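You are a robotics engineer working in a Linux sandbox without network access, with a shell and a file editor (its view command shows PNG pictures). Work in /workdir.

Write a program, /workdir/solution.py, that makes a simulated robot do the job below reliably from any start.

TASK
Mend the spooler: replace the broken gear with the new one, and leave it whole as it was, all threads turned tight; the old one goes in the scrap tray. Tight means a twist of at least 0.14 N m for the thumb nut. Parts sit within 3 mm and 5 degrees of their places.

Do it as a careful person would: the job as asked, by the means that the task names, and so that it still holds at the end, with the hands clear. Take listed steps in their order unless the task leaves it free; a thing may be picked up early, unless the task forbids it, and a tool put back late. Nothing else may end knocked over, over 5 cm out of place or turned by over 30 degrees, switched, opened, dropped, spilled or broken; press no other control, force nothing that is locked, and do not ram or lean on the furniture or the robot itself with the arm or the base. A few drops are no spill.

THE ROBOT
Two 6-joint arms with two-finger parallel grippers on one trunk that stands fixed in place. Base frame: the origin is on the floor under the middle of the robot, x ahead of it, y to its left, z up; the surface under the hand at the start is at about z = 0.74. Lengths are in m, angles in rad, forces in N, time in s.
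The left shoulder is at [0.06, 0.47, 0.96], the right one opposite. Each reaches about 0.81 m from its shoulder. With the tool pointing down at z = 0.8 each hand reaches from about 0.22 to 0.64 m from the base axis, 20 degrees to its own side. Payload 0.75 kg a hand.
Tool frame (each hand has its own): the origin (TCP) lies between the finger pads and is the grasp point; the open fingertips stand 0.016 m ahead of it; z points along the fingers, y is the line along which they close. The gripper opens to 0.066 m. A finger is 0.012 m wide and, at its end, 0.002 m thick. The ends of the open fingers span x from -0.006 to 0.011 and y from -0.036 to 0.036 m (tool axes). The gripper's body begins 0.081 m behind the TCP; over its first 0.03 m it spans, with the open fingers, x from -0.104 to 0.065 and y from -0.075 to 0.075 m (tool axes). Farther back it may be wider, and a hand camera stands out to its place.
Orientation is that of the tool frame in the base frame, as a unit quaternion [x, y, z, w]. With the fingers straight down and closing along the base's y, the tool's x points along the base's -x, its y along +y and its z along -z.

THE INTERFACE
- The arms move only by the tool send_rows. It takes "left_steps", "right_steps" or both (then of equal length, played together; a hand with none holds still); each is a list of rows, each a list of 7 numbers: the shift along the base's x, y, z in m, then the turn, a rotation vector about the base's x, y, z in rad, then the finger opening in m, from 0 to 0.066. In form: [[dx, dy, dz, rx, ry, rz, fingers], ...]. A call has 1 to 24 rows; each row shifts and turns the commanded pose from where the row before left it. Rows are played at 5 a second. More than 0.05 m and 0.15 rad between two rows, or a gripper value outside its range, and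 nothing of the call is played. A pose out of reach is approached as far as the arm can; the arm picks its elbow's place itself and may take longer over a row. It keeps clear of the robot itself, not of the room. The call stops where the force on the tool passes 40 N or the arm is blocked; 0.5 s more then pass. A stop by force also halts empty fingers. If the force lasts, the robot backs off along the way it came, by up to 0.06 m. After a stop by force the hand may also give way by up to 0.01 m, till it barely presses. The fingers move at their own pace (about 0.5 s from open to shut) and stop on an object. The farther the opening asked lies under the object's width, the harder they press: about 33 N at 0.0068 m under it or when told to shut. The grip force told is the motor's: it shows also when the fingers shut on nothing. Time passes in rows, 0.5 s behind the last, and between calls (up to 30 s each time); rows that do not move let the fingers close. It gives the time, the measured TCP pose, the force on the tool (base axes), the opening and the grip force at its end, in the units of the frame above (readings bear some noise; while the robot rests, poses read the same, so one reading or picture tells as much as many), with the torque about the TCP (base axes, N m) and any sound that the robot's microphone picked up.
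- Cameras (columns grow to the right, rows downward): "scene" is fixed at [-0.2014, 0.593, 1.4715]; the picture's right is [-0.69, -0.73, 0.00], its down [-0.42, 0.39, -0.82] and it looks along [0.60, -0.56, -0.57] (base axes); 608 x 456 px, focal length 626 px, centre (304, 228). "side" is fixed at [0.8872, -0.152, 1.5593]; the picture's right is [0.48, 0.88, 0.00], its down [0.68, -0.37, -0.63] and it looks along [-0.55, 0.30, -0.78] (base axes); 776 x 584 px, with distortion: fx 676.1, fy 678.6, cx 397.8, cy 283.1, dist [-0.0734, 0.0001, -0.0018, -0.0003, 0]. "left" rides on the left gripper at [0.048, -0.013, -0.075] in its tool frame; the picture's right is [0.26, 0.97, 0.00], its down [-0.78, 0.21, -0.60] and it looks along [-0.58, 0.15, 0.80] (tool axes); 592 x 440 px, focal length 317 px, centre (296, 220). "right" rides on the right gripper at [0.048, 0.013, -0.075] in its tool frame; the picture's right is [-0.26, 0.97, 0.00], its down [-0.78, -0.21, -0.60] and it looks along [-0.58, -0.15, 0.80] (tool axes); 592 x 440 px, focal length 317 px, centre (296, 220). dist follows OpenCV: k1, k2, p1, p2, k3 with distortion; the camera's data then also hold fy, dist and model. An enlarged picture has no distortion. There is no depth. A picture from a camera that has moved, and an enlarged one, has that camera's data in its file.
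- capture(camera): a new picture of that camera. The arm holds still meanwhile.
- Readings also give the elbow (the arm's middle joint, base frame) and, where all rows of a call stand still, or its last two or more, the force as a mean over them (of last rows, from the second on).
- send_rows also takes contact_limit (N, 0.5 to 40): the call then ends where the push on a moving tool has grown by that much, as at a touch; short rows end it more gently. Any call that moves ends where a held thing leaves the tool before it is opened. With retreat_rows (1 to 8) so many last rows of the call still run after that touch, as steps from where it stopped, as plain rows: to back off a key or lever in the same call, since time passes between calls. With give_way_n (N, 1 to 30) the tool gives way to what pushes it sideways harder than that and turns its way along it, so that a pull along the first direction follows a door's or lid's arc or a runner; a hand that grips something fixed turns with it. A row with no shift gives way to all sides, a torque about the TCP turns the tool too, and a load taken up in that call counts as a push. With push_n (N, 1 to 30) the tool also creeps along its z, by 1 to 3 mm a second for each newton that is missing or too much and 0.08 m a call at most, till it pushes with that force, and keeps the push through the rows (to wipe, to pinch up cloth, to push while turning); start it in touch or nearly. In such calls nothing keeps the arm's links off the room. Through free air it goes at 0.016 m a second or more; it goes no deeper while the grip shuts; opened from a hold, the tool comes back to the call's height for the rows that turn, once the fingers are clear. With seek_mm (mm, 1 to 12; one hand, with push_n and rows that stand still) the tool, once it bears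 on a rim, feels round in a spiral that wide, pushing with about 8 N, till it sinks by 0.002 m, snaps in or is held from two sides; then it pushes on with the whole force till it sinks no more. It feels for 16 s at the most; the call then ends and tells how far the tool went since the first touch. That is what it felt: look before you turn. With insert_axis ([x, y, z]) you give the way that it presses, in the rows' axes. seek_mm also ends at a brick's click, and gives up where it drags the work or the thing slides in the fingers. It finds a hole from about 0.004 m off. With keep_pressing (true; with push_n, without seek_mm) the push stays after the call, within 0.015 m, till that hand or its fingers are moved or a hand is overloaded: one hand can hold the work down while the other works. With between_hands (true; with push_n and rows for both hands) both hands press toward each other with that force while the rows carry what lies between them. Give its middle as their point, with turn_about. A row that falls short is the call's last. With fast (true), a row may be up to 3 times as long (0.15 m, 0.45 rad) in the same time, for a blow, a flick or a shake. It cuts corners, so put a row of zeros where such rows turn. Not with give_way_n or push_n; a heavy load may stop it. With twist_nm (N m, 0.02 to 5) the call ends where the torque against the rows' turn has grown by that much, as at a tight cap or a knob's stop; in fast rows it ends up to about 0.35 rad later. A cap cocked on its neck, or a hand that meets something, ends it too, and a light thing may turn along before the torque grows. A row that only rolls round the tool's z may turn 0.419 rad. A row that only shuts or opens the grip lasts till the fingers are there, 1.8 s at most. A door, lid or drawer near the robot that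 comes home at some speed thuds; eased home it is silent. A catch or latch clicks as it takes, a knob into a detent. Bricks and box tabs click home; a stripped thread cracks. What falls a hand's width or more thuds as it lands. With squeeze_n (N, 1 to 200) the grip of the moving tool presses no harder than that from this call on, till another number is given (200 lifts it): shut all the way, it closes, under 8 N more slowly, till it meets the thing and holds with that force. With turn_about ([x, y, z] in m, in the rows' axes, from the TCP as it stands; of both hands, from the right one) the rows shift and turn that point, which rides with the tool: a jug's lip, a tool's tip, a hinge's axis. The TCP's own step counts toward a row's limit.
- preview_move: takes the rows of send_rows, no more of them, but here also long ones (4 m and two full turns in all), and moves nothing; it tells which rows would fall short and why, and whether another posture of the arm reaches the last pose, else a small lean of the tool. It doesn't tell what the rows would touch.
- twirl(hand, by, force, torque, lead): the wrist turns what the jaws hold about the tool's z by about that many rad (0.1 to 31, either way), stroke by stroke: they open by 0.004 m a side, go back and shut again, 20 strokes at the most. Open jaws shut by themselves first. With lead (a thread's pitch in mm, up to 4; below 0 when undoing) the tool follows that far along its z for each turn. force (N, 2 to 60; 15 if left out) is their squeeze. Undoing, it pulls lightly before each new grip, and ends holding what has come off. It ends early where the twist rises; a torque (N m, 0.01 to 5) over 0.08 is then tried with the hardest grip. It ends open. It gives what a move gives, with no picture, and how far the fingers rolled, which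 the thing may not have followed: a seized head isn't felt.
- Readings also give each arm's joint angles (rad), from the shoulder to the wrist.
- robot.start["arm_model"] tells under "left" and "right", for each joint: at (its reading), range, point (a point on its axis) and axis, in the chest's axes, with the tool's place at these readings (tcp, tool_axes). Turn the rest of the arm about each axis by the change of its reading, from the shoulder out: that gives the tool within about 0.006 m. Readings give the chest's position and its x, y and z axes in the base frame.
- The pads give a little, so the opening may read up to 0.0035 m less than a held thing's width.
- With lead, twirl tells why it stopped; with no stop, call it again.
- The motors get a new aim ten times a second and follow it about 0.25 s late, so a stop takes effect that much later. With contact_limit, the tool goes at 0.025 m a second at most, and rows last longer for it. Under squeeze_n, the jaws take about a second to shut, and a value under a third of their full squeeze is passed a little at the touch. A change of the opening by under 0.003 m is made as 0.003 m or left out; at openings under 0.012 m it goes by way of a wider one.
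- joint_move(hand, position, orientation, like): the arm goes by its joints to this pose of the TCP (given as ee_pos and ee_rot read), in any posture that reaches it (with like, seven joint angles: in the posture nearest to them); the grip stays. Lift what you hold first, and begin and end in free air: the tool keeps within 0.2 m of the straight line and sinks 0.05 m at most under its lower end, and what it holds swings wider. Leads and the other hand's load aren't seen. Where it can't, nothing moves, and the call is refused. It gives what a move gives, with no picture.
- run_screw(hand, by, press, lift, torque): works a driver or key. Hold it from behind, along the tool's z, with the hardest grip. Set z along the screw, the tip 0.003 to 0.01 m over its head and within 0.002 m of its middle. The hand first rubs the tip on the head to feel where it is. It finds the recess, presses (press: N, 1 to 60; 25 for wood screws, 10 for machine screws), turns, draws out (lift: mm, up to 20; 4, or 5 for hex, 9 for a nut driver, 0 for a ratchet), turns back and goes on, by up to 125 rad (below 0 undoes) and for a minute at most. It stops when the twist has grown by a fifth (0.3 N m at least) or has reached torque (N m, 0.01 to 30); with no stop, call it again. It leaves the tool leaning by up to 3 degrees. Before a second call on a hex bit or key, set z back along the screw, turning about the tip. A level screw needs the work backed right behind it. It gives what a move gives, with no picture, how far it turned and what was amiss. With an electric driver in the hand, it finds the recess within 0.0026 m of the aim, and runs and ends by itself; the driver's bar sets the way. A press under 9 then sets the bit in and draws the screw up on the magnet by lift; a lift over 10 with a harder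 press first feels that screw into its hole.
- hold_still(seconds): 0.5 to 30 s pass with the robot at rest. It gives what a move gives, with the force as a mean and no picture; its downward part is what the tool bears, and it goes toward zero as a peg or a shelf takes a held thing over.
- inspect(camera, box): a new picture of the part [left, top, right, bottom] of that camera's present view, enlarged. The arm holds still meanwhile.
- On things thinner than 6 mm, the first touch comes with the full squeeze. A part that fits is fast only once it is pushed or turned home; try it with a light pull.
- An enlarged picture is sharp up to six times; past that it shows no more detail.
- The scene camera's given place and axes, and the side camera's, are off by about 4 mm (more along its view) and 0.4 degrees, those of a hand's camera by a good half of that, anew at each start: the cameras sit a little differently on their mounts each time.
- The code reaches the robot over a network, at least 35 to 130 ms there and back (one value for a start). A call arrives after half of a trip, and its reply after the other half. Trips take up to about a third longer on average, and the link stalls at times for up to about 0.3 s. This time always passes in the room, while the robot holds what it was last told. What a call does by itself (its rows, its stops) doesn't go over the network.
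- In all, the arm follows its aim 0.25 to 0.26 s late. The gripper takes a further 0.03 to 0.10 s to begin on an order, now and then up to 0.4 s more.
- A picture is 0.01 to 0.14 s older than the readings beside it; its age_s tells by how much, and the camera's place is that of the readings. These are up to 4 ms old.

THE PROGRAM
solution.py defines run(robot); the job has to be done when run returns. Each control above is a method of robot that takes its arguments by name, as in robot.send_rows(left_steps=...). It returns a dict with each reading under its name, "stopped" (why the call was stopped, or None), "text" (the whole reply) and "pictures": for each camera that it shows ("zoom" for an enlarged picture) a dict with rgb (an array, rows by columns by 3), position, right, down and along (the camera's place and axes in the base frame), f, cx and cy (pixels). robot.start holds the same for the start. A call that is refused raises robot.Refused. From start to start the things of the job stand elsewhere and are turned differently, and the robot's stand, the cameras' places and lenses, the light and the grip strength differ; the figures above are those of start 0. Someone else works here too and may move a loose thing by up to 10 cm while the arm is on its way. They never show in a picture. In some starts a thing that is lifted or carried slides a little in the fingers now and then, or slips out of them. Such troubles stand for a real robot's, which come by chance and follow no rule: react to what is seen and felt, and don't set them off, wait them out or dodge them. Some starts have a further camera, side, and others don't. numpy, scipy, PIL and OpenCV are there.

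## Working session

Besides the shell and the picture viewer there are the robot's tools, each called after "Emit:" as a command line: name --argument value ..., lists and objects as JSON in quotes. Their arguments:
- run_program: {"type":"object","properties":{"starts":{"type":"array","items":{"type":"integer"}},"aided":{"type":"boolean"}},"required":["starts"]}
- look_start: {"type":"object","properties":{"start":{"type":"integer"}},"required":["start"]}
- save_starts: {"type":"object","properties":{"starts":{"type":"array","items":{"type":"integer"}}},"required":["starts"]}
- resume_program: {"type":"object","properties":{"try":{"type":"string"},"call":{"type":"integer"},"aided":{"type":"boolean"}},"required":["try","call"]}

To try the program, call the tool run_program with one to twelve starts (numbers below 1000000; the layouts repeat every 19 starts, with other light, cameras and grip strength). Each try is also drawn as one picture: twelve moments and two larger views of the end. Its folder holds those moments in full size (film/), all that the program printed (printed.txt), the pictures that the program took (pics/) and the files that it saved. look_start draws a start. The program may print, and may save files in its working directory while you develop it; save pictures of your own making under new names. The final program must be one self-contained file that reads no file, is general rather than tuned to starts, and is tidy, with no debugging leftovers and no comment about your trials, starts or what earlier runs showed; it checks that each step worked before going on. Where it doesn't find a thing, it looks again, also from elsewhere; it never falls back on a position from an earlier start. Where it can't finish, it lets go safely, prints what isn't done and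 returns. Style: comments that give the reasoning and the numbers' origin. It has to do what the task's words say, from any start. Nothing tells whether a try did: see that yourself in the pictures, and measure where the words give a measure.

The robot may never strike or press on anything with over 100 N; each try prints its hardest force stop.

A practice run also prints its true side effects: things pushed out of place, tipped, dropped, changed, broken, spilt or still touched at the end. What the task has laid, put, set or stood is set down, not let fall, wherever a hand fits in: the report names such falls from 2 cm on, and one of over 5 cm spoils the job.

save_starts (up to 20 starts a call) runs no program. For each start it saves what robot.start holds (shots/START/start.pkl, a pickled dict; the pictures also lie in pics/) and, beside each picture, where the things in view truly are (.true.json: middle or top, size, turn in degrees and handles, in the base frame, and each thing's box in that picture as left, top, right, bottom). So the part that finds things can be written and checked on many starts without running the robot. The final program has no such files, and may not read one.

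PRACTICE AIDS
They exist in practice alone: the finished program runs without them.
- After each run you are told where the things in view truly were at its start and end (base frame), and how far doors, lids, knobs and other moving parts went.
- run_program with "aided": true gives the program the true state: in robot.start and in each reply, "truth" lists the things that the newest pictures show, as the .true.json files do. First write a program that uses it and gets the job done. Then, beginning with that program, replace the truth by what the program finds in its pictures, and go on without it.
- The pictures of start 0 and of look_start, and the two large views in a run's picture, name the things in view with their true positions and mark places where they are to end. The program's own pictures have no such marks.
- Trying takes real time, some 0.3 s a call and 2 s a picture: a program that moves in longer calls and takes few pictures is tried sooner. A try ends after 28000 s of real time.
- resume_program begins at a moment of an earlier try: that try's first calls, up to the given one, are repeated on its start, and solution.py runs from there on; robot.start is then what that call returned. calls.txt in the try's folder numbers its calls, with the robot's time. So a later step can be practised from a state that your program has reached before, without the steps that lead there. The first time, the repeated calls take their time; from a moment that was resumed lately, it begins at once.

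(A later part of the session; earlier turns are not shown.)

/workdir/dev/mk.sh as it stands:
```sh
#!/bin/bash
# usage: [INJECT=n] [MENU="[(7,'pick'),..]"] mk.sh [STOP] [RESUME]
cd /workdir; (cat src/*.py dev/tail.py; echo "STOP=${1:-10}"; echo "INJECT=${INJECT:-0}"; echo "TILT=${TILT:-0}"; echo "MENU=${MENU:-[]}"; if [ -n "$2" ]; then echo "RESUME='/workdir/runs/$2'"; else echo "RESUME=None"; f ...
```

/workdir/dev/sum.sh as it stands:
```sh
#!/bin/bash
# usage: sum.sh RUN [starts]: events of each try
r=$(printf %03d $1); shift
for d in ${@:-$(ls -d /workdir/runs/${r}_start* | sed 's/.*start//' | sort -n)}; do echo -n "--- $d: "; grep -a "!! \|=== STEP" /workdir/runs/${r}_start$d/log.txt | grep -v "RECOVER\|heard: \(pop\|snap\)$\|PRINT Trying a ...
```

```bash
cd /workdir && cat src/e_arm.py
```

```text
# ---------------------------------------------------------------- the arms

DOWN = spin(y=np.pi)        # fingers straight down, closing along y
OPEN = 0.066
JOINTS = [0, 1, 3, 4, 5, 6]  # the readings list a seventh joint that never moves
WRIST = 0.2                  # from the TCP back to the wrist's centre, by the arm's model
REACH = 0.602                # from shoulder to wrist; at 0.606 the elbow is straight


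class Retry(Exception):
    """A step went wrong in a way that another attempt may mend."""


class Chain:
    """The kinematics of one arm, from the robot's own description of it."""

    def __init__(self, model, chest):
        self.rest = np.array(model["at"])[JOINTS]
        self.high = np.array(model["range"])[JOINTS, 1]
        self.axes = unit(np.array(model["axis"])[JOINTS]) @ chest[:3, :3].T
        self.points = apply(chest, np.array(model["point"])[JOINTS])
        self.tool = chest @ pose(rot(rotvec(np.array(model["tool_axes"]).T)), model["tcp"])

    def forward(self, q):
        """The tool's pose at these joint angles, and how each joint nudges it."""
        T, axes, points = np.eye(4), np.zeros((6, 3)), np.zeros((6, 3))
        for i, (axis, point) in enumerate(zip(self.axes, self.points)):
            axes[i], points[i] = T[:3, :3] @ axis, T[:3, :3] @ point + T[:3, 3]
            R = rot(axis * (q[i] - self.rest[i]))
            T = T @ pose(R, point - R @ point)
        T = T @ self.tool
        return T, np.c_[np.cross(axes, T[:3, 3] - points), axes].T

    def inverse(self, T, q, zero=0.0):
        """Joint readings for the pose T, starting from q; zero is what they lack of the true angles.
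        Beyond reach, or where the wrist would bend to within 0.06 rad of its stop, the tool leans."""
        scale = np.array([1, 1, 1, 0.05, 0.05, 0.05])
        for _ in range(40):
            now, jacobian = self.forward(q + zero)
            overbent = max(q[4] - self.high[4] + 0.06, 0)
            J = np.r_[jacobian * scale[:, None], np.eye(1, 6, 4) * (overbent > 0)]
            step = np.linalg.solve(J.T @ J + 1e-6 * np.eye(6), J.T @ np.r_[gap(T, now) * scale, -overbent])
            q = q + step * min(1, 0.3 / max(abs(step).max(), 1e-9))
            if abs(step).max() < 1e-5:
                break
        return q


class Hand:
    """One arm. Poses given to it and by it are true ones: the readings, corrected by the joint
    offsets (zero) and the small rest (local) that its camera has shown."""

    # Half the dead band that friction gives each joint (rad), measured by stepping to and fro,
    # and how far the aim is ahead of the joint in the middle of that band.
    PLAY = np.array([2.0, 14.0, 5.0, 1.5, 2.0, 1.5]) * 1e-3
    SAG = np.array([0.0, -16.0, -8.0, 0.0, 0.0, 0.0]) * 1e-3
    STIFFNESS = np.array([280, 280, 280, 120, 120, 17])    # N m/rad, from pressing on the table

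    def __init__(self, robot, side):
        self.robot, self.side = robot, side
        start = robot.start
        chest = pose(np.array(start["chest axes"]).T, start["chest position"])
        self.chain = Chain(start["arm_model"][side], chest)
        self.shoulder = self.chain.points[1]
        self.q = self.chain.rest
        self.zero, self.local = np.zeros(6), np.zeros(6)
        # The motors' aim is not told, so it is tracked: aim = joint + bias + a lead within PLAY.
        self.aim, self.bias = self.chain.tool, self.SAG
        self.told_mount = inv(self.chain.tool) @ View(start["pictures"][side]).camera
        self.mount = self.told_mount    # the camera's true pose in the tool frame
        self.order = OPEN               # the opening last asked for
        self.held, self.snapped, self.pictures = None, False, 1
        self.note(start)

    def note(self, reply):
        """Take in the readings. The joints are rounded coarsely, the position finely: merge them."""
        side = self.side
        q = np.array(reply[side + "_joint angles"])[JOINTS]
        read = pose(Rotation.from_quat(reply[side + "_ee_rot"]).as_matrix(), reply[side + "_ee_pos"])
        self.q = self.merged(q, read, 0.7e-3)
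        self.width = reply[side + "_grip_width"]
        self.twist = np.array(reply[side + "_wrist_torque"]) @ read[:3, 2]
        self.force = np.array(reply.get(side + "_mean force", reply[side + "_ft_force"]))
        heard = str(reply.get("heard"))    # a push fit snaps as it goes on, and pops as it comes off
        self.snapped = heard.rfind("snap") > heard.rfind("pop") or (self.snapped and "pop" not in heard)

    def merged(self, q, read, roughness):
        now, jacobian = self.chain.forward(q)
        weight = 0.7e-3 / np.repeat([0.05 * MM, roughness], 3)
        J = jacobian * weight[:, None]
        return q + np.linalg.solve(J.T @ J + np.eye(6), J.T @ (gap(read, now) * weight))

    @property
    def tool(self):
        return nudged(self.chain.forward(self.q + self.zero)[0], self.local)

    @property
    def camera(self):
        return self.tool @ self.mount

    def angles(self, T, near=None):
        return self.chain.inverse(nudged(T, -self.local), self.q if near is None else near, self.zero)

    def aimed(self):
        return self.chain.inverse(self.aim, self.q)

    def posture(self, T):
        """Joint angles for a pose far from the present one. The roll joint cannot pass half a turn."""
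        q = self.chain.rest.copy()
        now, jacobian = self.chain.forward(q)
        q[5] += rotvec(swing(T[:3, 2], now[:3, 2]) @ T[:3, :3] @ now[:3, :3].T) @ jacobian[3:, 5]
        q = self.angles(T, q)
        return np.r_[q[:5], wrap(q[5])]

    def winding(self, q):
        """How far the wrist is rolled from its middle, clockwise as seen from above."""
        T, jacobian = self.chain.forward(q)
        return q[5] * (jacobian[3:, 5] @ T[:3, 2])

    def wound(self, T, winding):
        return T @ spin(z=winding - self.winding(self.posture(T)))

    def stretch(self, T):
        """From shoulder to wrist. The upper arm cannot sink below 0.153 rad above level, so the
        way to a lower wrist leads round the elbow and is longer."""
        arm = T[..., :3, 3] - WRIST * T[..., :3, 2] - self.shoulder
        return norm(arm) + 0.31 * np.maximum(0.153 - arm[..., 2] / REACH, 0) ** 2

    def within_reach(self, T, point=(0, 0, 0)):
        """T, leaned about a point that rides with the tool, as far as the arm's length asks."""
        for _ in range(90):
            if self.stretch(T) > REACH:
                lean = 0.5 * DEG * unit(np.cross(T[:3, 2], T[:3, 3] - self.shoulder))
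                T = nudged(T @ shift(*point), np.r_[0, 0, 0, lean]) @ inv(shift(*point))
        return T

    def send(self, poses, width=None, turn=0.145, **options):
        """Move the aim through these poses, in rows no longer than the robot takes."""
        self.order = self.order if width is None else float(np.clip(width, 0, OPEN))
        aims = [self.aim]
        for T in poses:
            last, step = aims[-1], gap(T, aims[-1])
            count = int(max(norm(step[:3]) / 0.048, norm(step[3:]) / turn)) + 1
            aims += [nudged(last, step * (k + 1) / count) for k in range(count)]
        for k in range(0, len(aims) - 1, 24):
            part = aims[k:k + 25]
            rows = [[*map(float, gap(b, a)), self.order] for a, b in zip(part, part[1:])]
            reply = self.robot.send_rows(**{self.side + "_steps": rows}, **options)
            self.note(reply)
            self.aim = part[-1]
            if reply["stopped"] or "out of reach" in reply["text"]:
                self.aim = self.chain.forward(self.q)[0]    # the robot puts the aim about where the tool is
                raise Retry(f"the {self.side} arm stopped: {reply['stopped'] or 'out of reach'}")
            if self.lost_hold():
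                raise Retry(f"the {self.held.name} slipped out")

    def anchor(self, rise):
        """Go up by a joint move. Rows only shift the aim; this sets it to a pose that is known."""
        T = self.within_reach(raised(self.chain.forward(self.q)[0], rise))
        self.note(self.robot.joint_move(hand=self.side, position=T[:3, 3].tolist(),
                                        orientation=Rotation.from_matrix(T[:3, :3]).as_quat().tolist(),
                                        like=np.insert(self.q, 2, 0).tolist()))
        self.aim, self.bias = T, self.SAG

    def lost_hold(self):
        return self.held is not None and self.width < self.held.width - 7 * MM

    def follow(self, path, rest=0, pressing=False, **options):
        """Play a list of joint angles, leading every joint through its dead band."""
        begin = last = self.q
        lead = np.clip(self.aimed() - self.q - self.bias, -self.PLAY, self.PLAY)
        poses = []
        for q in path:
            moving = abs(q - last) > 0.3e-3
            lead = np.where(moving, np.sign(q - last) * self.PLAY, lead)
            last = np.where(moving, q, last)
            poses.append(self.chain.forward(q + self.bias + lead)[0])
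        self.send(poses + poses[-1:] * rest, **options)
        if not pressing:
            # A joint that did not budge has more dead band than thought: push it on next time.
            stuck = abs(self.q - begin) < 0.3 * abs(last - begin)
            short = self.aimed() - self.q - self.bias - lead
            change = np.where(stuck, short + 0.3 * lead, 0.5 * short * (last != begin))
            self.bias = np.clip(self.bias + change, self.SAG - 0.04, self.SAG + 0.04)

    def line(self, goal, pace=0.03):
        start, q, path = self.tool, self.q, []
        step = gap(goal, start)
        count = int(np.ceil(max(norm(step[:3]) / pace, norm(step[3:]) / 0.1, 1)))
        for k in range(1, count + 1):
            q = self.angles(nudged(start, step * k / count), q)
            path.append(q)
        return path

    def go(self, goal, pace=0.03, **options):
        self.follow(self.line(goal, pace), **options)

    def relax(self):
        """Put every joint's aim in the middle of its dead band, so that the tool pushes on nothing."""
        self.bias = np.clip(self.bias, self.SAG - 0.005, self.SAG + 0.005)
        self.send([self.chain.forward(self.q + self.bias)[0]])

    def roll(self, angle, **options):
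        """Turn about the fingers' axis; positive is clockwise as seen from above."""
        count = int(abs(angle) / 0.4) + 1
        self.send([self.aim @ spin(z=angle * (k + 1) / count) for k in range(count)], turn=0.41, **options)

    def grip(self, width):
        """Move the fingers alone, till they are there or have stopped; they may start late."""
        for again in range(3):
            before = self.width
            self.send([self.aim], width)
            if abs(self.width - self.order) < 2 * MM or (again and abs(self.width - before) < 1 * MM):
                break

    def miss(self, goal, point):
        """The step from the tool's pose to the goal, at a point that rides with the tool."""
        return gap(goal @ shift(*point), self.tool @ shift(*point))

    def creep(self, step, point):
        """Shift a point that rides with the tool. The wrist joints move in jerks of about half a
        degree, so they rest and the three big joints do the fine work."""
        T, jacobian = self.chain.forward(self.q + self.zero)
        J = (lever(T[:3, :3] @ point) @ jacobian)[:3, :3]
        turn = np.linalg.solve(J.T @ J + 0.03 ** 2 * np.eye(3), J.T @ step)
        self.follow([self.q + np.r_[turn, 0, 0, 0]])

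    def settle(self, goal, point=(0, 0, 0), across=0.8 * MM, height=1.5 * MM, tries=6):
        """Correct till the point is where the goal puts it, unless something is in the way."""
        force = self.force
        for _ in range(tries):
            miss = self.miss(goal, point)
            askew = norm(miss[3:]) > 0.8 * DEG
            if norm(miss[:2]) < across and abs(miss[2]) < height and not askew:
                return
            if askew or norm(miss[:3]) > 4 * MM:
                self.go(goal)
            else:
                self.creep(miss[:3], point)
            if norm(self.force - force) > 20:
                return self.relax()

    def advance(self, goal, point=(0, 0, 0), way=-1, step=2 * MM):
        """Step down (way 1: up) to the goal, taking out the miss in the other directions too.
        Gives the height that is left where something is in the way.

        The force reading is blurred by friction, and a joint may stick for a step or two in free
        air. So a block is a stall together with some force, or a long stall, or much force."""
        left, stalls = way * self.miss(goal, point)[2], 0
        forces = [self.force[2]]
        for _ in range(40):
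            if left < 0.4 * MM:
                break
            miss = self.miss(goal, point)
            miss[2] = way * min(left + 0.3 * MM, step) if stalls == 0 else way * 1.5 * MM
            self.follow([self.angles(nudged(self.tool @ shift(*point), miss) @ shift(*-np.array(point)))])
            before, left = left, way * self.miss(goal, point)[2]
            stalls = stalls + 1 if before - left < 0.6 * MM else 0
            push = way * (np.median(forces) - self.force[2])
            if (stalls >= 2 and push > 6) or stalls >= 4 or push > 14:
                self.relax()
                break
            if stalls == 0:
                forces.append(self.force[2])
        return left

    def press(self, force, point):
        """Push straight down at a point that rides with the tool, till it has grown by this force
        or something snaps home. Each joint is aimed ahead by what its share of the load asks."""
        T, jacobian = self.chain.forward(self.q + self.zero)
        per_newton = -(lever(T[:3, :3] @ point) @ jacobian)[2] / self.STIFFNESS
        easy, begin = self.force[2], self.aimed()
        for asked in np.arange(4, 1.5 * force + 8, 4):
            if self.force[2] - easy < force and not self.snapped:
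                self.send([self.chain.forward(begin + asked * per_newton)[0]] * 3)

    def picture(self, box=None):
        if box is None:
            view = View(self.robot.capture(camera=self.side)["pictures"][self.side])
            # Readings and pictures are both noisy, so the mount that links them is a running mean.
            self.pictures += 1
            linked = gap(inv(self.chain.forward(self.q)[0]) @ view.camera, self.told_mount)
            linked = np.clip(linked, -0.6 * MM, 0.6 * MM) * [1, 1, 1, 0, 0, 0]
            self.told_mount = nudged(self.told_mount, linked / min(self.pictures, 12))
            self.q = self.merged(self.q, view.camera @ inv(self.told_mount), 0.15e-3)
            return view
        return View(self.robot.inspect(camera=self.side, box=box)["pictures"]["zoom"],
                    592 / (box[2] - box[0]))


def facing(point, heading, lean=0.0):
    """A tool pose with a level closing line. The camera looks toward the heading, and the
    fingers lean that way."""
    return shift(*point) @ spin(z=heading) @ spin(y=-lean) @ DOWN
```

```bash
cd /workdir && cp -r src old/src_ctx11 && dev/mk.sh && tail -6 solution.py
```

```text
    print('calls',robot.n,'sim %.0f real %.0f cpu %.0f'%(robot.time,time.time()-t0,time.process_time()-c0))
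STOP=10
INJECT=0
TILT=0
MENU=[]
RESUME=None
```

Emit:
run_program --starts '[40,41,42,43,44,45,46,47,48,49,50,51]' --aided true

```text
start 40: the program ran to its end; ended at 1140 s after 1017 calls; force stops 0; side effects: none; picture: runs/054_start40/film.png
truly, at the start (base frame, m): crank gear middle [0.42, 0.022, 0.773], turned -90.0 degrees; spindle gear middle [0.42, -0.074, 0.773], turned -90.0 degrees; new gear middle [0.339, 0.035, 0.746], turned 98.0 degrees; gear cover middle [0.42, -0.018, 0.773], turned -90.0 degrees; thumb nut middle [0.42, -0.036, 0.782], turned -90.0 degrees; spooler crank middle [0.42, 0.045, 0.805], turned -90.0 degrees; winding cone middle [0.42, -0.074, 0.826], turned -90.0 degrees; broken gear middle [0.42, -0.036, 0.762], turned -82.0 degrees; scrap tray top [0.282, 0.221, 0.744], turned -103.0 degrees; scrap tray middle [0.282, 0.221, 0.755], turned -103.0 degrees; leaflet middle [0.633, 0.076, 0.873], turned -86.0 degrees
truly, at the end (base frame, m): crank gear middle [0.42, 0.022, 0.773], turned -89.0 degrees; spindle gear middle [0.42, -0.074, 0.773], turned -90.0 degrees; new gear middle [0.42, -0.036, 0.762], turned 164.0 degrees; gear cover middle [0.42, -0.018, 0.773], turned -90.0 degrees; thumb nut middle [0.42, -0.036, 0.782], turned -63.0 degrees; spooler crank middle [0.42, 0.045, 0.805], turned -89.0 degrees; winding cone middle [0.42, -0.074, 0.826], turned -90.0 degrees; broken gear middle [0.283, 0.219, 0.75], turned 175.0 degrees; scrap tray top [0.282, 0.221, 0.744], turned -103.0 degrees; scrap tray middle [0.282, 0.221, 0.755], turned -103.0 degrees
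Trying again: the fingers missed the cover
Trying again: the fingers did not come to rest at the thumb nut
Trying again: the fingers did not come to rest at the thumb nut
DONE
calls 1017 sim 1140 real 865 cpu 104

start 41: the program ran to its end; ended at 1078 s after 944 calls; force stops 0; side effects: none; picture: runs/054_start41/film.png
truly, at the start (base frame, m): crank gear middle [0.52, -0.028, 0.773], turned -90.0 degrees; spindle gear middle [0.52, -0.124, 0.773], turned -90.0 degrees; new gear middle [0.393, -0.105, 0.746], turned 82.0 degrees; gear cover middle [0.52, -0.068, 0.773], turned -90.0 degrees; thumb nut middle [0.52, -0.086, 0.782], turned -90.0 degrees; spooler crank middle [0.52, -0.005, 0.805], turned -90.0 degrees; winding cone middle [0.52, -0.124, 0.826], turned -90.0 degrees; broken gear middle [0.52, -0.086, 0.762], turned -82.0 degrees; scrap tray top [0.398, 0.185, 0.744], turned -80.0 degrees; scrap tray middle [0.398, 0.185, 0.755], turned -80.0 degrees; leaflet middle [0.74, 0.027, 0.873], turned -85.0 degrees
truly, at the end (base frame, m): crank gear middle [0.52, -0.028, 0.773], turned -89.0 degrees; spindle gear middle [0.52, -0.124, 0.773], turned -92.0 degrees; new gear middle [0.52, -0.086, 0.762], turned 82.0 degrees; gear cover middle [0.52, -0.068, 0.773], turned -90.0 degrees; thumb nut middle [0.52, -0.086, 0.782], turned -68.0 degrees; spooler crank middle [0.52, -0.005, 0.805], turned -89.0 degrees; winding cone middle [0.52, -0.124, 0.826], turned -90.0 degrees; broken gear middle [0.4, 0.183, 0.75], turned -12.0 degrees; scrap tray top [0.398, 0.185, 0.744], turned -80.0 degrees; scrap tray middle [0.398, 0.185, 0.755], turned -80.0 degrees
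Trying again: the fingers did not come to rest at the thumb nut
Trying again: the fingers met something on the way to the thumb nut
Trying again: the fingers did not come to rest at the thumb nut
DONE
calls 944 sim 1077 real 791 cpu 92

start 42: the program ran to its end; ended at 1035 s after 896 calls; force stops 0; side effects: none; picture: runs/054_start42/film.png
truly, at the start (base frame, m): crank gear middle [0.42, 0.022, 0.773], turned -90.0 degrees; spindle gear middle [0.42, -0.074, 0.773], turned -90.0 degrees; new gear middle [0.415, -0.209, 0.746], turned -175.0 degrees; gear cover middle [0.42, -0.018, 0.773], turned -90.0 degrees; thumb nut middle [0.42, -0.036, 0.782], turned -90.0 degrees; spooler crank middle [0.42, 0.045, 0.805], turned -90.0 degrees; winding cone middle [0.42, -0.074, 0.826], turned -90.0 degrees; broken gear middle [0.42, -0.036, 0.762], turned -82.0 degrees; scrap tray top [0.462, 0.225, 0.744], turned -114.0 degrees; scrap tray middle [0.462, 0.225, 0.755], turned -114.0 degrees; leaflet middle [0.652, -0.013, 0.873], turned -89.0 degrees
truly, at the end (base frame, m): crank gear middle [0.42, 0.022, 0.773], turned -90.0 degrees; new gear middle [0.42, -0.036, 0.762], turned -148.0 degrees; gear cover middle [0.42, -0.018, 0.773], turned -90.0 degrees; thumb nut middle [0.42, -0.036, 0.782], turned -62.0 degrees; spooler crank middle [0.42, 0.045, 0.805], turned -89.0 degrees; winding cone middle [0.42, -0.074, 0.826], turned -90.0 degrees; broken gear middle [0.463, 0.224, 0.75], turned 149.0 degrees; scrap tray top [0.462, 0.225, 0.744], turned -114.0 degrees; scrap tray middle [0.462, 0.225, 0.755], turned -114.0 degrees
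Trying again: the new gear is not where it was
DONE
calls 896 sim 1035 real 785 cpu 100

start 43: the program ran to its end; ended at 932 s after 865 calls; force stops 0; side effects: none; picture: runs/054_start43/film.png
truly, at the start (base frame, m): crank gear middle [0.42, 0.072, 0.773], turned -90.0 degrees; spindle gear middle [0.42, -0.024, 0.773], turned -90.0 degrees; new gear middle [0.347, -0.024, 0.746], turned -100.0 degrees; gear cover middle [0.42, 0.032, 0.773], turned -90.0 degrees; thumb nut middle [0.42, 0.014, 0.782], turned -90.0 degrees; spooler crank middle [0.42, 0.095, 0.805], turned -90.0 degrees; winding cone middle [0.42, -0.024, 0.826], turned -90.0 degrees; broken gear middle [0.42, 0.014, 0.762], turned -82.0 degrees; scrap tray top [0.339, 0.252, 0.744], turned -91.0 degrees; scrap tray middle [0.339, 0.252, 0.755], turned -91.0 degrees; leaflet middle [0.608, 0.134, 0.873], turned -91.0 degrees
truly, at the end (base frame, m): crank gear middle [0.42, 0.072, 0.773], turned -90.0 degrees; spindle gear middle [0.42, -0.024, 0.773], turned -88.0 degrees; new gear middle [0.42, 0.014, 0.762], turned -180.0 degrees; gear cover middle [0.42, 0.032, 0.773], turned -90.0 degrees; thumb nut middle [0.42, 0.014, 0.782], turned -130.0 degrees; spooler crank middle [0.42, 0.095, 0.805], turned -90.0 degrees; winding cone middle [0.42, -0.024, 0.826], turned -90.0 degrees; broken gear middle [0.342, 0.255, 0.75], turned -24.0 degrees; scrap tray top [0.343, 0.256, 0.744], turned -92.0 degrees; scrap tray middle [0.343, 0.256, 0.755], turned -92.0 degrees
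DONE
calls 865 sim 932 real 721 cpu 91

start 44: the program ran to its end; ended at 1117 s after 907 calls; force stops 0; side effects: none; picture: runs/054_start44/film.png
truly, at the start (base frame, m): crank gear middle [0.37, 0.122, 0.773], turned -90.0 degrees; spindle gear middle [0.37, 0.026, 0.773], turned -90.0 degrees; new gear middle [0.277, -0.091, 0.746], turned 0.0 degrees; gear cover middle [0.37, 0.082, 0.773], turned -90.0 degrees; thumb nut middle [0.37, 0.064, 0.782], turned -90.0 degrees; spooler crank middle [0.37, 0.145, 0.805], turned -90.0 degrees; winding cone middle [0.37, 0.026, 0.826], turned -90.0 degrees; broken gear middle [0.37, 0.064, 0.762], turned -82.0 degrees; scrap tray top [0.331, 0.347, 0.744], turned -97.0 degrees; scrap tray middle [0.331, 0.347, 0.755], turned -97.0 degrees; leaflet middle [0.527, 0.128, 0.873], turned -89.0 degrees
truly, at the end (base frame, m): crank gear middle [0.37, 0.122, 0.773], turned -90.0 degrees; spindle gear middle [0.37, 0.026, 0.773], turned -94.0 degrees; new gear middle [0.37, 0.064, 0.762], turned -16.0 degrees; gear cover middle [0.37, 0.082, 0.773], turned -90.0 degrees; thumb nut middle [0.37, 0.064, 0.782], turned -84.0 degrees; spooler crank middle [0.37, 0.145, 0.805], turned -90.0 degrees; winding cone middle [0.37, 0.026, 0.826], turned -90.0 degrees; broken gear middle [0.332, 0.346, 0.75], turned 1.0 degrees; scrap tray top [0.331, 0.347, 0.744], turned -97.0 degrees; scrap tray middle [0.331, 0.347, 0.755], turned -97.0 degrees
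Trying again: the fingers missed the cover
DONE
calls 907 sim 1116 real 828 cpu 105

start 45: the program ran to its end; ended at 1263 s after 1171 calls; force stops 0; side effects: none; picture: runs/054_start45/film.png
truly, at the start (base frame, m): crank gear middle [0.42, 0.072, 0.773], turned -90.0 degrees; spindle gear middle [0.42, -0.024, 0.773], turned -90.0 degrees; new gear middle [0.289, -0.001, 0.746], turned -92.0 degrees; gear cover middle [0.42, 0.032, 0.773], turned -90.0 degrees; thumb nut middle [0.42, 0.014, 0.782], turned -90.0 degrees; spooler crank middle [0.42, 0.095, 0.805], turned -90.0 degrees; winding cone middle [0.42, -0.024, 0.826], turned -90.0 degrees; broken gear middle [0.42, 0.014, 0.762], turned -82.0 degrees; scrap tray top [0.378, 0.29, 0.744], turned -83.0 degrees; scrap tray middle [0.378, 0.29, 0.755], turned -83.0 degrees; leaflet middle [0.588, -0.015, 0.873], turned -90.0 degrees
truly, at the end (base frame, m): crank gear middle [0.42, 0.072, 0.773], turned -91.0 degrees; spindle gear middle [0.42, -0.024, 0.773], turned -88.0 degrees; new gear middle [0.42, 0.014, 0.762], turned -130.0 degrees; gear cover middle [0.42, 0.032, 0.773], turned -90.0 degrees; thumb nut middle [0.42, 0.014, 0.782], turned -132.0 degrees; spooler crank middle [0.42, 0.095, 0.805], turned -90.0 degrees; winding cone middle [0.42, -0.024, 0.826], turned -90.0 degrees; broken gear middle [0.379, 0.289, 0.75], turned -30.0 degrees; scrap tray top [0.378, 0.29, 0.744], turned -83.0 degrees; scrap tray middle [0.378, 0.29, 0.755], turned -83.0 degrees
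Trying again: the crank is not where it was
DONE
calls 1171 sim 1263 real 961 cpu 143

start 46: the program ran to its end; ended at 883 s after 834 calls; force stops 0; side effects: none; picture: runs/054_start46/film.png
truly, at the start (base frame, m): crank gear middle [0.37, 0.122, 0.773], turned -90.0 degrees; spindle gear middle [0.37, 0.026, 0.773], turned -90.0 degrees; new gear middle [0.225, 0.051, 0.746], turned -61.0 degrees; gear cover middle [0.37, 0.082, 0.773], turned -90.0 degrees; thumb nut middle [0.37, 0.064, 0.782], turned -90.0 degrees; spooler crank middle [0.37, 0.145, 0.805], turned -90.0 degrees; winding cone middle [0.37, 0.026, 0.826], turned -90.0 degrees; broken gear middle [0.37, 0.064, 0.762], turned -82.0 degrees; scrap tray top [0.244, 0.302, 0.744], turned -66.0 degrees; scrap tray middle [0.244, 0.302, 0.755], turned -66.0 degrees; leaflet middle [0.589, 0.182, 0.873], turned -92.0 degrees
truly, at the end (base frame, m): crank gear middle [0.37, 0.122, 0.773], turned -89.0 degrees; spindle gear middle [0.37, 0.026, 0.773], turned -91.0 degrees; new gear middle [0.37, 0.064, 0.762], turned 33.0 degrees; gear cover middle [0.37, 0.082, 0.773], turned -90.0 degrees; thumb nut middle [0.37, 0.064, 0.782], turned -178.0 degrees; spooler crank middle [0.371, 0.145, 0.805], turned -91.0 degrees; winding cone middle [0.37, 0.026, 0.826], turned -90.0 degrees; broken gear middle [0.245, 0.302, 0.75], turned 3.0 degrees; scrap tray top [0.244, 0.302, 0.744], turned -66.0 degrees; scrap tray middle [0.244, 0.302, 0.755], turned -66.0 degrees
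DONE
calls 834 sim 883 real 681 cpu 84

start 47: the program ran to its end; ended at 1071 s after 996 calls; force stops 0; side effects: none; picture: runs/054_start47/film.png
truly, at the start (base frame, m): crank gear middle [0.52, -0.028, 0.773], turned -90.0 degrees; spindle gear middle [0.52, -0.124, 0.773], turned -90.0 degrees; new gear middle [0.44, -0.296, 0.746], turned -16.0 degrees; gear cover middle [0.52, -0.068, 0.773], turned -90.0 degrees; thumb nut middle [0.52, -0.086, 0.782], turned -90.0 degrees; spooler crank middle [0.52, -0.005, 0.805], turned -90.0 degrees; winding cone middle [0.52, -0.124, 0.826], turned -90.0 degrees; broken gear middle [0.52, -0.086, 0.762], turned -82.0 degrees; scrap tray top [0.455, 0.178, 0.744], turned -124.0 degrees; scrap tray middle [0.455, 0.178, 0.755], turned -124.0 degrees; leaflet middle [0.7, -0.052, 0.873], turned -85.0 degrees
truly, at the end (base frame, m): crank gear middle [0.52, -0.028, 0.773], turned -90.0 degrees; spindle gear middle [0.52, -0.124, 0.773], turned -90.0 degrees; new gear middle [0.52, -0.086, 0.762], turned -163.0 degrees; gear cover middle [0.52, -0.068, 0.773], turned -90.0 degrees; thumb nut middle [0.52, -0.086, 0.782], turned -69.0 degrees; spooler crank middle [0.52, -0.005, 0.805], turned -90.0 degrees; winding cone middle [0.52, -0.124, 0.826], turned -90.0 degrees; broken gear middle [0.457, 0.177, 0.75], turned -39.0 degrees; scrap tray top [0.455, 0.178, 0.744], turned -123.0 degrees; scrap tray middle [0.455, 0.178, 0.755], turned -123.0 degrees
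Trying again: the fingers did not come to rest at the thumb nut
Trying again: the fingers did not come to rest at the thumb nut
Trying again: the fingers did not come to rest at the thumb nut
Trying again: the fingers did not come to rest at the thumb nut
DONE
calls 996 sim 1071 real 790 cpu 97

start 48: the program ran to its end; ended at 1110 s after 940 calls; force stops 0; side effects: none; picture: runs/054_start48/film.png
truly, at the start (base frame, m): crank gear middle [0.47, 0.022, 0.773], turned -90.0 degrees; spindle gear middle [0.47, -0.074, 0.773], turned -90.0 degrees; new gear middle [0.359, -0.131, 0.746], turned -136.0 degrees; gear cover middle [0.47, -0.018, 0.773], turned -90.0 degrees; thumb nut middle [0.47, -0.036, 0.782], turned -90.0 degrees; spooler crank middle [0.47, 0.045, 0.805], turned -90.0 degrees; winding cone middle [0.47, -0.074, 0.826], turned -90.0 degrees; broken gear middle [0.47, -0.036, 0.762], turned -82.0 degrees; scrap tray top [0.467, 0.183, 0.744], turned -118.0 degrees; scrap tray middle [0.467, 0.183, 0.755], turned -118.0 degrees; leaflet middle [0.668, -0.026, 0.873], turned -90.0 degrees
truly, at the end (base frame, m): crank gear middle [0.47, 0.022, 0.773], turned -89.0 degrees; spindle gear middle [0.47, -0.074, 0.773], turned -90.0 degrees; new gear middle [0.47, -0.036, 0.762], turned -131.0 degrees; gear cover middle [0.47, -0.018, 0.773], turned -90.0 degrees; thumb nut middle [0.47, -0.036, 0.782], turned -46.0 degrees; spooler crank middle [0.47, 0.045, 0.805], turned -90.0 degrees; winding cone middle [0.47, -0.074, 0.826], turned -90.0 degrees; broken gear middle [0.465, 0.18, 0.75], turned -31.0 degrees; scrap tray top [0.464, 0.18, 0.744], turned -114.0 degrees
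Trying again: the fingers did not come to rest at the cover
Trying again: the cover is not where it was
Trying again: the cover is not where it was
DONE
calls 940 sim 1110 real 843 cpu 120

start 49: the program ran to its end; ended at 1045 s after 954 calls; force stops 0; side effects: none; picture: runs/054_start49/film.png
truly, at the start (base frame, m): crank gear middle [0.37, 0.122, 0.773], turned -90.0 degrees; spindle gear middle [0.37, 0.026, 0.773], turned -90.0 degrees; new gear middle [0.303, -0.101, 0.746], turned -148.0 degrees; gear cover middle [0.37, 0.082, 0.773], turned -90.0 degrees; thumb nut middle [0.37, 0.064, 0.782], turned -90.0 degrees; spooler crank middle [0.37, 0.145, 0.805], turned -90.0 degrees; winding cone middle [0.37, 0.026, 0.826], turned -90.0 degrees; broken gear middle [0.37, 0.064, 0.762], turned -82.0 degrees; scrap tray top [0.416, 0.377, 0.744], turned -101.0 degrees; leaflet middle [0.576, 0.069, 0.873], turned -96.0 degrees; scrap tray middle [0.416, 0.377, 0.755], turned -101.0 degrees
truly, at the end (base frame, m): crank gear middle [0.37, 0.122, 0.773], turned -90.0 degrees; spindle gear middle [0.37, 0.026, 0.773], turned -92.0 degrees; new gear middle [0.37, 0.064, 0.762], turned -147.0 degrees; gear cover middle [0.37, 0.082, 0.773], turned -90.0 degrees; thumb nut middle [0.37, 0.064, 0.782], turned -40.0 degrees; spooler crank middle [0.37, 0.145, 0.805], turned -90.0 degrees; winding cone middle [0.37, 0.026, 0.826], turned -91.0 degrees; broken gear middle [0.418, 0.378, 0.75], turned -32.0 degrees; scrap tray top [0.417, 0.379, 0.744], turned -101.0 degrees; scrap tray middle [0.417, 0.379, 0.755], turned -101.0 degrees
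Trying again: the fingers did not come to rest at the thumb nut
DONE
calls 954 sim 1045 real 814 cpu 102

start 50: the program ran to its end; ended at 917 s after 842 calls; force stops 0; side effects: none; picture: runs/054_start50/film.png
truly, at the start (base frame, m): crank gear middle [0.37, -0.028, 0.773], turned -90.0 degrees; spindle gear middle [0.37, -0.124, 0.773], turned -90.0 degrees; new gear middle [0.22, -0.327, 0.746], turned 75.0 degrees; gear cover middle [0.37, -0.068, 0.773], turned -90.0 degrees; thumb nut middle [0.37, -0.086, 0.782], turned -90.0 degrees; spooler crank middle [0.37, -0.005, 0.805], turned -90.0 degrees; winding cone middle [0.37, -0.124, 0.826], turned -90.0 degrees; broken gear middle [0.37, -0.086, 0.762], turned -82.0 degrees; scrap tray top [0.389, 0.226, 0.744], turned -74.0 degrees; scrap tray middle [0.389, 0.226, 0.755], turned -74.0 degrees; leaflet middle [0.554, -0.12, 0.873], turned -92.0 degrees
truly, at the end (base frame, m): crank gear middle [0.37, -0.028, 0.773], turned -90.0 degrees; spindle gear middle [0.37, -0.124, 0.773], turned -90.0 degrees; new gear middle [0.37, -0.086, 0.762], turned -17.0 degrees; gear cover middle [0.37, -0.068, 0.773], turned -90.0 degrees; thumb nut middle [0.37, -0.086, 0.782], turned 17.0 degrees; spooler crank middle [0.37, -0.005, 0.805], turned -90.0 degrees; winding cone middle [0.37, -0.124, 0.826], turned -89.0 degrees; broken gear middle [0.388, 0.228, 0.75], turned -126.0 degrees; scrap tray top [0.386, 0.23, 0.744], turned -74.0 degrees; scrap tray middle [0.386, 0.23, 0.755], turned -74.0 degrees
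DONE
calls 842 sim 917 real 726 cpu 87

start 51: the program ran to its end; ended at 1087 s after 1025 calls; force stops 0; side effects: none; picture: runs/054_start51/film.png
truly, at the start (base frame, m): crank gear middle [0.47, 0.122, 0.773], turned -90.0 degrees; spindle gear middle [0.47, 0.026, 0.773], turned -90.0 degrees; new gear middle [0.552, 0.023, 0.746], turned 58.0 degrees; gear cover middle [0.47, 0.082, 0.773], turned -90.0 degrees; thumb nut middle [0.47, 0.064, 0.782], turned -90.0 degrees; spooler crank middle [0.47, 0.145, 0.805], turned -90.0 degrees; winding cone middle [0.47, 0.026, 0.826], turned -90.0 degrees; broken gear middle [0.47, 0.064, 0.762], turned -82.0 degrees; scrap tray top [0.374, 0.324, 0.744], turned -65.0 degrees; scrap tray middle [0.374, 0.324, 0.755], turned -65.0 degrees; leaflet middle [0.719, 0.024, 0.873], turned -88.0 degrees
truly, at the end (base frame, m): crank gear middle [0.47, 0.122, 0.773], turned -91.0 degrees; spindle gear middle [0.47, 0.026, 0.773], turned -90.0 degrees; new gear middle [0.47, 0.064, 0.762], turned -17.0 degrees; gear cover middle [0.47, 0.082, 0.773], turned -90.0 degrees; thumb nut middle [0.47, 0.064, 0.782], turned -47.0 degrees; spooler crank middle [0.47, 0.145, 0.805], turned -91.0 degrees; winding cone middle [0.47, 0.026, 0.826], turned -90.0 degrees; broken gear middle [0.376, 0.323, 0.75], turned -13.0 degrees; scrap tray top [0.374, 0.324, 0.744], turned -65.0 degrees; scrap tray middle [0.374, 0.324, 0.755], turned -65.0 degrees
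Trying again: the crank is not where it was
DONE
calls 1025 sim 1087 real 830 cpu 113
```

```bash
cd /workdir && W=900 dev/sum.sh 54; cat dev/ev.sh; dev/ev.sh 54 40 "missed the cover" 14 8 | cut -c1-230; echo; dev/ev.sh 54 44 "missed the cover" 14 8 | cut -c1-230
```

```text
--- 40: [39] S0;[110] S1;[150] S2;[325] TRUTH moved thumb nut [0.42, -0.036, 0.794] -> [0.422, -0.034, 0.802] yaw 116.0 tilt 1;[348] S3;[372] the fingers missed the cover;[388] found cover ('[419 -21 772] tilt 2', False) [0.42, -0.018, 0.773] y-90.0 t0 8s;[422] S4;[469] S5;[529] S6;[605] S7;[752] the fingers did not come to rest at the thumb nut;[827] the fingers did not come to rest at the thumb nut;[913] S8;[962] S9;[1017] DONE;[1017] calls 1017 sim 1140 real 865 cpu 104;

--- 41: [40] S0;[109] S1;[148] S2;[201] the fingers did not come to rest at the thumb nut;[217] the fingers met something on the way to the thumb nut;[263] the fingers did not come to rest at the thumb nut;[377] S3;[409] S4;[500] S5;[552] S6;[603] S7;[846] S8;[897] S9;[944] DONE;[944] calls 944 sim 1077 real 791 cpu 92;

--- 42: [37] S0;[107] S1;[149] S2;[320] S3;[358] S4;[400] S5;[406] TRUTH moved new gear [0.415, -0.209, 0.746] -> [0.404, -0.292, 0.746] yaw -174.0 tilt 0;[409] the new gear is not where it was;[427] found new ('[ 402 -291  743] tilt 0', True) [0.404, -0.292, 0.746] y-174.0 t0 4s;[485] S6;[535] S7;[802] S8;[851] S9;[896] DONE;[896] calls 896 sim 1035 real 785 cpu 100;

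--- 43: [37] S0;[111] S1;[145] S2;[319] S3;[354] S4;[396] S5;[452] S6;[502] S7;[736] S8;[819] S9;[865] DONE;[865] calls 865 sim 932 real 721 cpu 91;

--- 44: [48] S0;[126] S1;[160] S2;[326] S3;[347] the fingers missed the cover;[366] found cover ('[370  78 774] tilt 6', False) [0.37, 0.082, 0.773] y-90.0 t0 7s;[400] S4;[447] S5;[520] S6;[574] S7;[802] S8;[853] S9;[907] DONE;[907] calls 907 sim 1116 real 828 cpu 105;

--- 45: [36] S0;[113] S1;[155] S2;[331] S3;[365] S4;[444] S5;[507] S6;[558] S7;[764] found nut ('[517 303 745] tilt 0', True) [0.518, 0.299, 0.746] y158.0 t0 7s;[1001] S8;[1004] the crank is not where it was;[1022] found crank ('[275 140 760] tilt 18', True) [0.273, 0.139, 0.762] y-93.0 t19 21s;[1117] S9;[1171] DONE;[1171] calls 1171 sim 1263 real 961 cpu 143;

--- 46: [40] S0;[110] S1;[141] S2;[288] S3;[326] S4;[361] S5;[419] S6;[468] S7;[714] S8;[756] S9;[834] DONE;[834] calls 834 sim 883 real 681 cpu 84;

--- 47: [37] S0;[110] S1;[151] S2;[337] S3;[372] S4;[446] S5;[508] S6;[564] S7;[628] the fingers did not come to rest at the thumb nut;[674] the fingers did not come to rest at the thumb nut;[713] the fingers did not come to rest at the thumb nut;[788] the fingers did not come to rest at the thumb nut;[894] S8;[946] S9;[996] DONE;[996] calls 996 sim 1071 real 790 cpu 97;

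--- 48: [36] S0;[108] S1;[141] S2;[320] S3;[341] the fingers did not come to rest at the cover;[375] S4;[418] S5;[483] S6;[488] TRUTH moved gear cover [0.301, -0.285, 0.743] -> [0.319, -0.188, 0.743] yaw -90.0 tilt 0;[490] the cover is not where it was;[508] found cover ('[ 326 -202  740] tilt 0', True) [0.319, -0.188, 0.743] y-90.0 t0 8s;[511] the cover is not where it was;[529] found cover ('[ 326 -188  740] tilt 0', True) [0.319, -0.188, 0.743] y-90.0 t0 8s;[582] S7;[842] S8;[889] S9;[940] DONE;[940] calls 940 sim 1110 real 843 cpu 120;

--- 49: [39] S0;[112] S1;[143] S2;[274] the fingers did not come to rest at the thumb nut;[337] S3;[368] S4;[448] S5;[500] S6;[551] S7;[801] S8;[815] found tray ('[420 380 754] tilt 0', True) [0.417, 0.379, 0.755] y-101.0 t0 2s;[862] S9;[954] DONE;[954] calls 954 sim 1045 real 814 cpu 102;

--- 50: [36] S0;[104] S1;[148] S2;[305] S3;[339] S4;[393] S5;[460] S6;[503] S7;[741] S8;[786] S9;[842] DONE;[842] calls 842 sim 917 real 726 cpu 87;

--- 51: [37] S0;[110] S1;[146] S2;[326] S3;[365] S4;[441] S5;[501] S6;[549] S7;[837] S8;[840] the crank is not where it was;[856] found crank ('[326 125 761] tilt 19', False) [0.33, 0.123, 0.762] y-88.0 t19 19s;[965] S9;[1025] DONE;[1025] calls 1025 sim 1087 real 830 cpu 113;

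#!/bin/bash
# usage: ev.sh RUN START PATTERN BEFORE AFTER [nth]
f=/workdir/runs/$(printf %03d $1)_start$2/log.txt
grep -a -v "settle" $f | sed 's/dP \[[^]]*\]//; s/ \(W[12]\|tray\) [0-9./]*//g; s/; the commanded pose is now the measured one//; s/  */ /g' > /tmp/ev.txt
n=$(grep -a -n -- "$3" /tmp/ev.txt | sed -n "${6:-1}p" | cut -d: -f1)
sed -n "$((n-$4)),$((n+$5))p" /tmp/ev.txt | cut -c1-${W:-190}
[327] look r nut OK 2.4s plate 0.50/202 new 0.72/57 old 0.21/50 cover 0.56/154 nut 0.33/192 | d [ 0.2 0. -0.3 -0.1 -0.5 -0.1] inhand [ 2.7 -0. 10.4]
[330] look r nut OK 2.8s plate 0.32/144 new 0.71/93 old 0.20/69 cover 0.60/205 nut 0.33/195 | d [ 0.1 0. -0. -0.1 0.2 0.1] inhand [ 2.8 0. 10.4]
[330] plan nut right [292 -65 759] hd -97 lean 0 s0.474 c37 0.0s
[333] travel r [292 -65 779] hd -97 lean 0 calls 3 miss [ 0.5 -1.2 -2.8 -0.2 0.4 -0.2]
[335] look r nut OK 0.9s plate 0.38/124 nut 0.48/281 | d [-0.1 -0. 0.3 0.1 0.1 0.2] inhand [ 2.6 0. 10.7]
[344] advance left 4.5 xy [-0.9 -1.3] z/F 14.6/0 13.2/1 9.4/1 6.9/1 5.4/0 4.6/4 4.5/12 4.5/12
[348] look r nut OK 0.2s plate 0.47/184 nut 0.78/144 cone 0.64/29 | d [ 1. 1.5 -0. -0.2 0.1 0. ]
[348] === STEP 3 taking off the cover t 429.2
[348] plan cover right [419 -24 788] hd 90 lean 6 s0.560 c22 -> [ 468 -368 759] hd -0 lean 6 s0.407 c16 0.2s
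[351] travel r [419 -31 858] hd 90 lean 6 calls 3 miss [-0.6 -1. 0.5 0.1 -0.2 0.2]
[352] look r cover OK 0.2s plate 0.54/267 new 0.59/139 old 0.16/45 cover 0.64/185 | d [-0. -0.1 -0.1 0.1 0. -0.2]
[355] look r cover OK 0.2s plate 0.55/311 new 0.33/14 old 0.14/41 cover 0.54/173 | d [-0.1 -0.1 -0.1 0.2 -0. -0.1]
[362] advance left -1.7 xy [0.5 0.3] z/F 16.5/-1 16.8/-1 13.6/-1 12.9/2 11.4/-0 6.7/0 2.0/0 -1.7/1
[372] grip w 0.0 force 26.0 {}
[372] !! PRINT Trying again: the fingers missed the cover
[372] !! RECOVER
[378] travel r [368 -84 980] hd 51 lean 10 calls 2 miss [-0.1 -0.5 -0.3 0.3 -0.1 -0.1]
[379] look r plate OK 0.2s plate 0.54/364 new 0.60/215 old 0.25/64 crank 0.47/36
[380] travel r [448 -96 980] hd 111 lean 10 calls 1 miss [-2.3 -0.1 1.1 0.1 0.1 0.3]
[381] look r plate OK 0.2s plate 0.43/219 new 0.59/163 old 0.17/45 nut 0.84/80
[382] travel r [339 -10 980] hd -9 lean 10 calls 1 miss [ 0.2 0.8 2.2 0.1 -0.2 -0.4]
[383] look r plate OK 0.2s plate 0.60/466 new 0.66/23 old 0.22/55 cone 0.86/81
[385] travel r [381 -68 954] hd 51 lean 10 calls 2 miss [-0.3 -0.4 -1.4 0. -0. -0.1]

[308] look l nut OK 2.3s plate 0.67/586 old 0.30/99 cover 0.61/240 nut 0.61/318 | d [-0. 0. 0. -0.1 -0.1 -0.3] inhand [ 1.9 0. 11.5]
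[308] plan nut left [260 48 760] hd 158 lean 1 s0.474 c18 0.0s
[311] travel l [260 48 780] hd 158 lean 1 calls 3 miss [ 0.4 1.7 -2.6 0.3 0.1 0.3]
[313] look l nut OK 0.5s nut 0.40/211 | d [ 0. 0. 0.2 0.1 0.1 -0. ] inhand [ 1.9 0. 11.7]
[322] advance left 3.8 xy [0.2 0. ] z/F 13.6/0 11.1/0 8.9/0 7.2/0 5.7/0 3.9/2 3.8/11 3.8/14
[326] look l nut OK 0.1s nut 0.65/121 | d [-0.4 -0.5 -0.1 -0. 0.1 0.1]
[326] === STEP 3 taking off the cover t 434.4
[326] plan cover right [371 69 788] hd -91 lean 12 s0.590 c22 -> [ 430 -202 757] hd -46 lean 12 s0.473 c49 0.2s
[329] travel l [ 260 470 1020] hd 0 lean 0 calls 3 miss [-0.2 -1.4 -6.1 0. 1.3 -0.1]
[331] travel r [371 54 856] hd -91 lean 12 calls 5 miss [ 1.4 1.1 9. 0.6 -0.5 -0.2]
[332] look r cover OK 0.3s plate 0.57/390 new 0.64/239 old 0.11/29 cover 0.44/115 nut 0.70/87 | d [ 0. -0. -0.3 -0.1 -0.1 -0.1]
[334] look r cover OK 0.2s plate 0.54/345 new 0.65/262 old 0.12/37 cover 0.47/164 nut 0.62/26 | d [-0. -0. -0.4 -0.1 -0.1 -0.1]
[339] advance left -4.2 xy [0.7 1.1] z/F 17.1/0 14.6/-1 11.4/-1 4.9/0 0.6/0 -4.2/-1
[347] grip w 0.0 force 22.8 {}
[347] !! PRINT Trying again: the fingers missed the cover
[347] !! RECOVER
[353] travel r [ 260 -470 1021] hd 0 lean 0 calls 2 miss [ -3.1 0.5 -10.3 0.1 1.5 0.2]
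[355] travel l [321 141 980] hd -52 lean 10 calls 4 miss [ 1.3 0.6 0.4 -0.3 -0.3 -0.1]
[356] look l plate OK 0.2s plate 0.44/306 new 0.52/98 old 0.14/37 nut 0.77/62
[357] travel l [291 66 980] hd 8 lean 10 calls 1 miss [-2.5 -1.1 3.8 -0.1 -0.3 0. ]
[358] look l plate OK 0.2s plate 0.49/390 old 0.18/47 crank 0.65/169
[360] travel l [400 153 980] hd -112 lean 10 calls 2 miss [-1.2 -0.8 0.1 -0.3 0.3 -0.1]
[361] look l plate OK 0.4s plate 0.36/168 new 0.46/99 old 0.15/35
```

```bash
cd /workdir && for s in 40 44; do grep -a -B4 -A1 "grip w 0.0" runs/054_start$s/log.txt | cut -c1-200; done; echo; grep -a -h -B1 "grip w 3[0-9]\.[0-9]" runs/054_start*/log.txt | grep -v "^--" | cut -c1-110 | head -60
```

```text
[354]   settle 1 [ 0.3  0.2  1.8  0.4 -0.4 -0.1]
[355] look r cover OK 0.2s dP [ 0.4  0.   0.1 -0.1  0.1  0. ] plate 0.55/311 tray 0.38/46 new 0.33/14 old 0.14/41 cover 0.54/173 W1 0.55/308 W2 0.57/60 | d [-0.1 -0.1 -0.1  0.2 -0.  -0.1]
[362] advance left -1.7 xy [0.5 0.3] z/F 16.5/-1 16.8/-1 13.6/-1 12.9/2 11.4/-0 6.7/0 2.0/0 -1.7/1
[370]   settle 8 [-1.  -0.5 -2.4  0.3 -0.2 -0.2]
[372] grip w 0.0 force 26.0 {}
[372] !! PRINT Trying again: the fingers missed the cover
[333]   settle 0 [-0.   0.5  1.4  0.5 -0.1 -0. ]
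[334] look r cover OK 0.2s dP [-0.5  0.2  0.2 -0.  -0.  -0.1] plate 0.54/345 new 0.65/262 old 0.12/37 cover 0.47/164 nut 0.62/26 W1 0.57/480 W2 0.34/168 | d [-0.  -0.  -0.4 -0.1 -0.1 -0.1]
[339] advance left -4.2 xy [0.7 1.1] z/F 17.1/0 14.6/-1 11.4/-1 4.9/0 0.6/0 -4.2/-1
[345]   settle 6 [-0.3 -0.3  0.6  0.3  0.1  0.2]
[347] grip w 0.0 force 22.8 {}
[347] !! PRINT Trying again: the fingers missed the cover

[402]   settle 0 [-0.3  0.1  0.5  0.1  0.  -0.2]
[405] grip w 32.9 force 33.0 {}
[543]   settle 0 [-0.4 -0.2  0.5 -0.   0.1 -0. ]
[546] grip w 32.9 force 33.6 {}
[388]   settle 0 [ 0.2 -0.2  1.1  0.1 -0.1 -0.2]
[391] grip w 32.7 force 32.5 {}
[571]   settle 8 [ 1.1  0.7  0.3 -0.  -0.7 -0.2]
[574] grip w 32.7 force 32.8 {}
[337]   settle 1 [-0.1 -0.3  0.4  0.1  0.1 -0.1]
[340] grip w 32.8 force 33.2 {}
[496]   settle 0 [ 0.5  0.4  0.   0.  -0.2  0.6]
[499] grip w 32.8 force 32.7 {}
[333]   settle 4 [-0.5 -0.1  0.1 -0.4  0.4 -0.2]
[336] grip w 32.9 force 33.1 {}
[466]   settle 1 [-0.8  0.3 -0.2 -0.2  0.2  0.5]
[469] grip w 32.9 force 33.1 {}
[378]   settle 0 [ 0.2 -0.8  0.6  0.   0.1  0. ]
[381] grip w 32.9 force 32.6 {}
[537]   settle 2 [ 0.3 -0.6  0.5  0.2  0.  -0.1]
[540] grip w 32.9 force 33.1 {}
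[344]   settle 3 [-0.6 -0.1 -0.3 -0.3 -0.  -0. ]
[347] grip w 32.8 force 32.7 {}
[519]   settle 0 [-0.2  0.1  0.   0.1  0.1  0.5]
[522] grip w 32.8 force 32.7 {}
[303]   settle 2 [ 0.8 -0.3 -0.4  0.2  0.2 -0.1]
[306] grip w 32.8 force 32.9 {}
[435]   settle 5 [-0.1 -0.8  0.1  0.2  0.1  0. ]
[438] grip w 32.8 force 33.0 {}
[351]   settle 0 [-0.1  0.1  0.8  0.  -0.1  0.2]
[354] grip w 33.0 force 33.1 {}
[522]   settle 0 [ 0.6  0.1  0.  -0.1 -0.  -0.2]
[525] grip w 32.7 force 33.0 {}
[355]   settle 0 [ 0.1 -0.5  1.  -0.3  0.1  0. ]
[358] grip w 32.6 force 33.1 {}
[542]   settle 0 [-0.1  0.2  0.2  0.2 -0.1  0.7]
[545] grip w 33.0 force 33.1 {}
[347]   settle 0 [-0.6  0.3  0.4  0.   0.1  0.1]
[350] grip w 32.7 force 33.0 {}
[513]   settle 0 [-0.4  0.1  0.   0.1  0.   0.2]
[516] grip w 32.7 force 33.0 {}
[316]   settle 0 [ 0.9  0.1  0.9  0.1 -0.   0.1]
[319] grip w 32.8 force 32.7 {}
[473]   settle 1 [-0.4 -0.7  0.2 -0.2  0.1  0.1]
[476] grip w 32.8 force 32.7 {}
[343]   settle 1 [ 0.   0.2  0.2 -0.1  0.1  0.2]
[346] grip w 32.7 force 32.8 {}
[513]   settle 0 [-0.9 -0.1  0.  -0.3  0.2  0.2]
[516] grip w 32.7 force 32.5 {}
```

```bash
cd /workdir && ls runs/054_start40 | grep -v "^f0\|^f1\|^look" ; sed -n 362,373p runs/054_start40/calls.txt | cut -c1-400
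```

```text
bare.png
calls.txt
film
film.png
log.txt
mark0.pkl
mark1.pkl
mark2.pkl
mark3.pkl
mark4.pkl
mark5.pkl
mark6.pkl
mark7.pkl
mark8.pkl
mark9.pkl
moves.pkl
pics
printed.txt
seek0062_tray.pkl
seek0068_new.pkl
seek0068_tray.pkl
seek0074_new.pkl
seek0383_cover.pkl
seek0388_cover.pkl
solution.py
362 447.1 s send_rows
363 448.0 s send_rows
364 448.8 s send_rows
365 449.6 s send_rows
366 450.5 s send_rows
367 451.3 s send_rows
368 452.1 s send_rows
369 452.9 s send_rows
370 453.7 s send_rows
371 454.6 s send_rows
372 455.8 s send_rows
373 456.6 s send_rows
```

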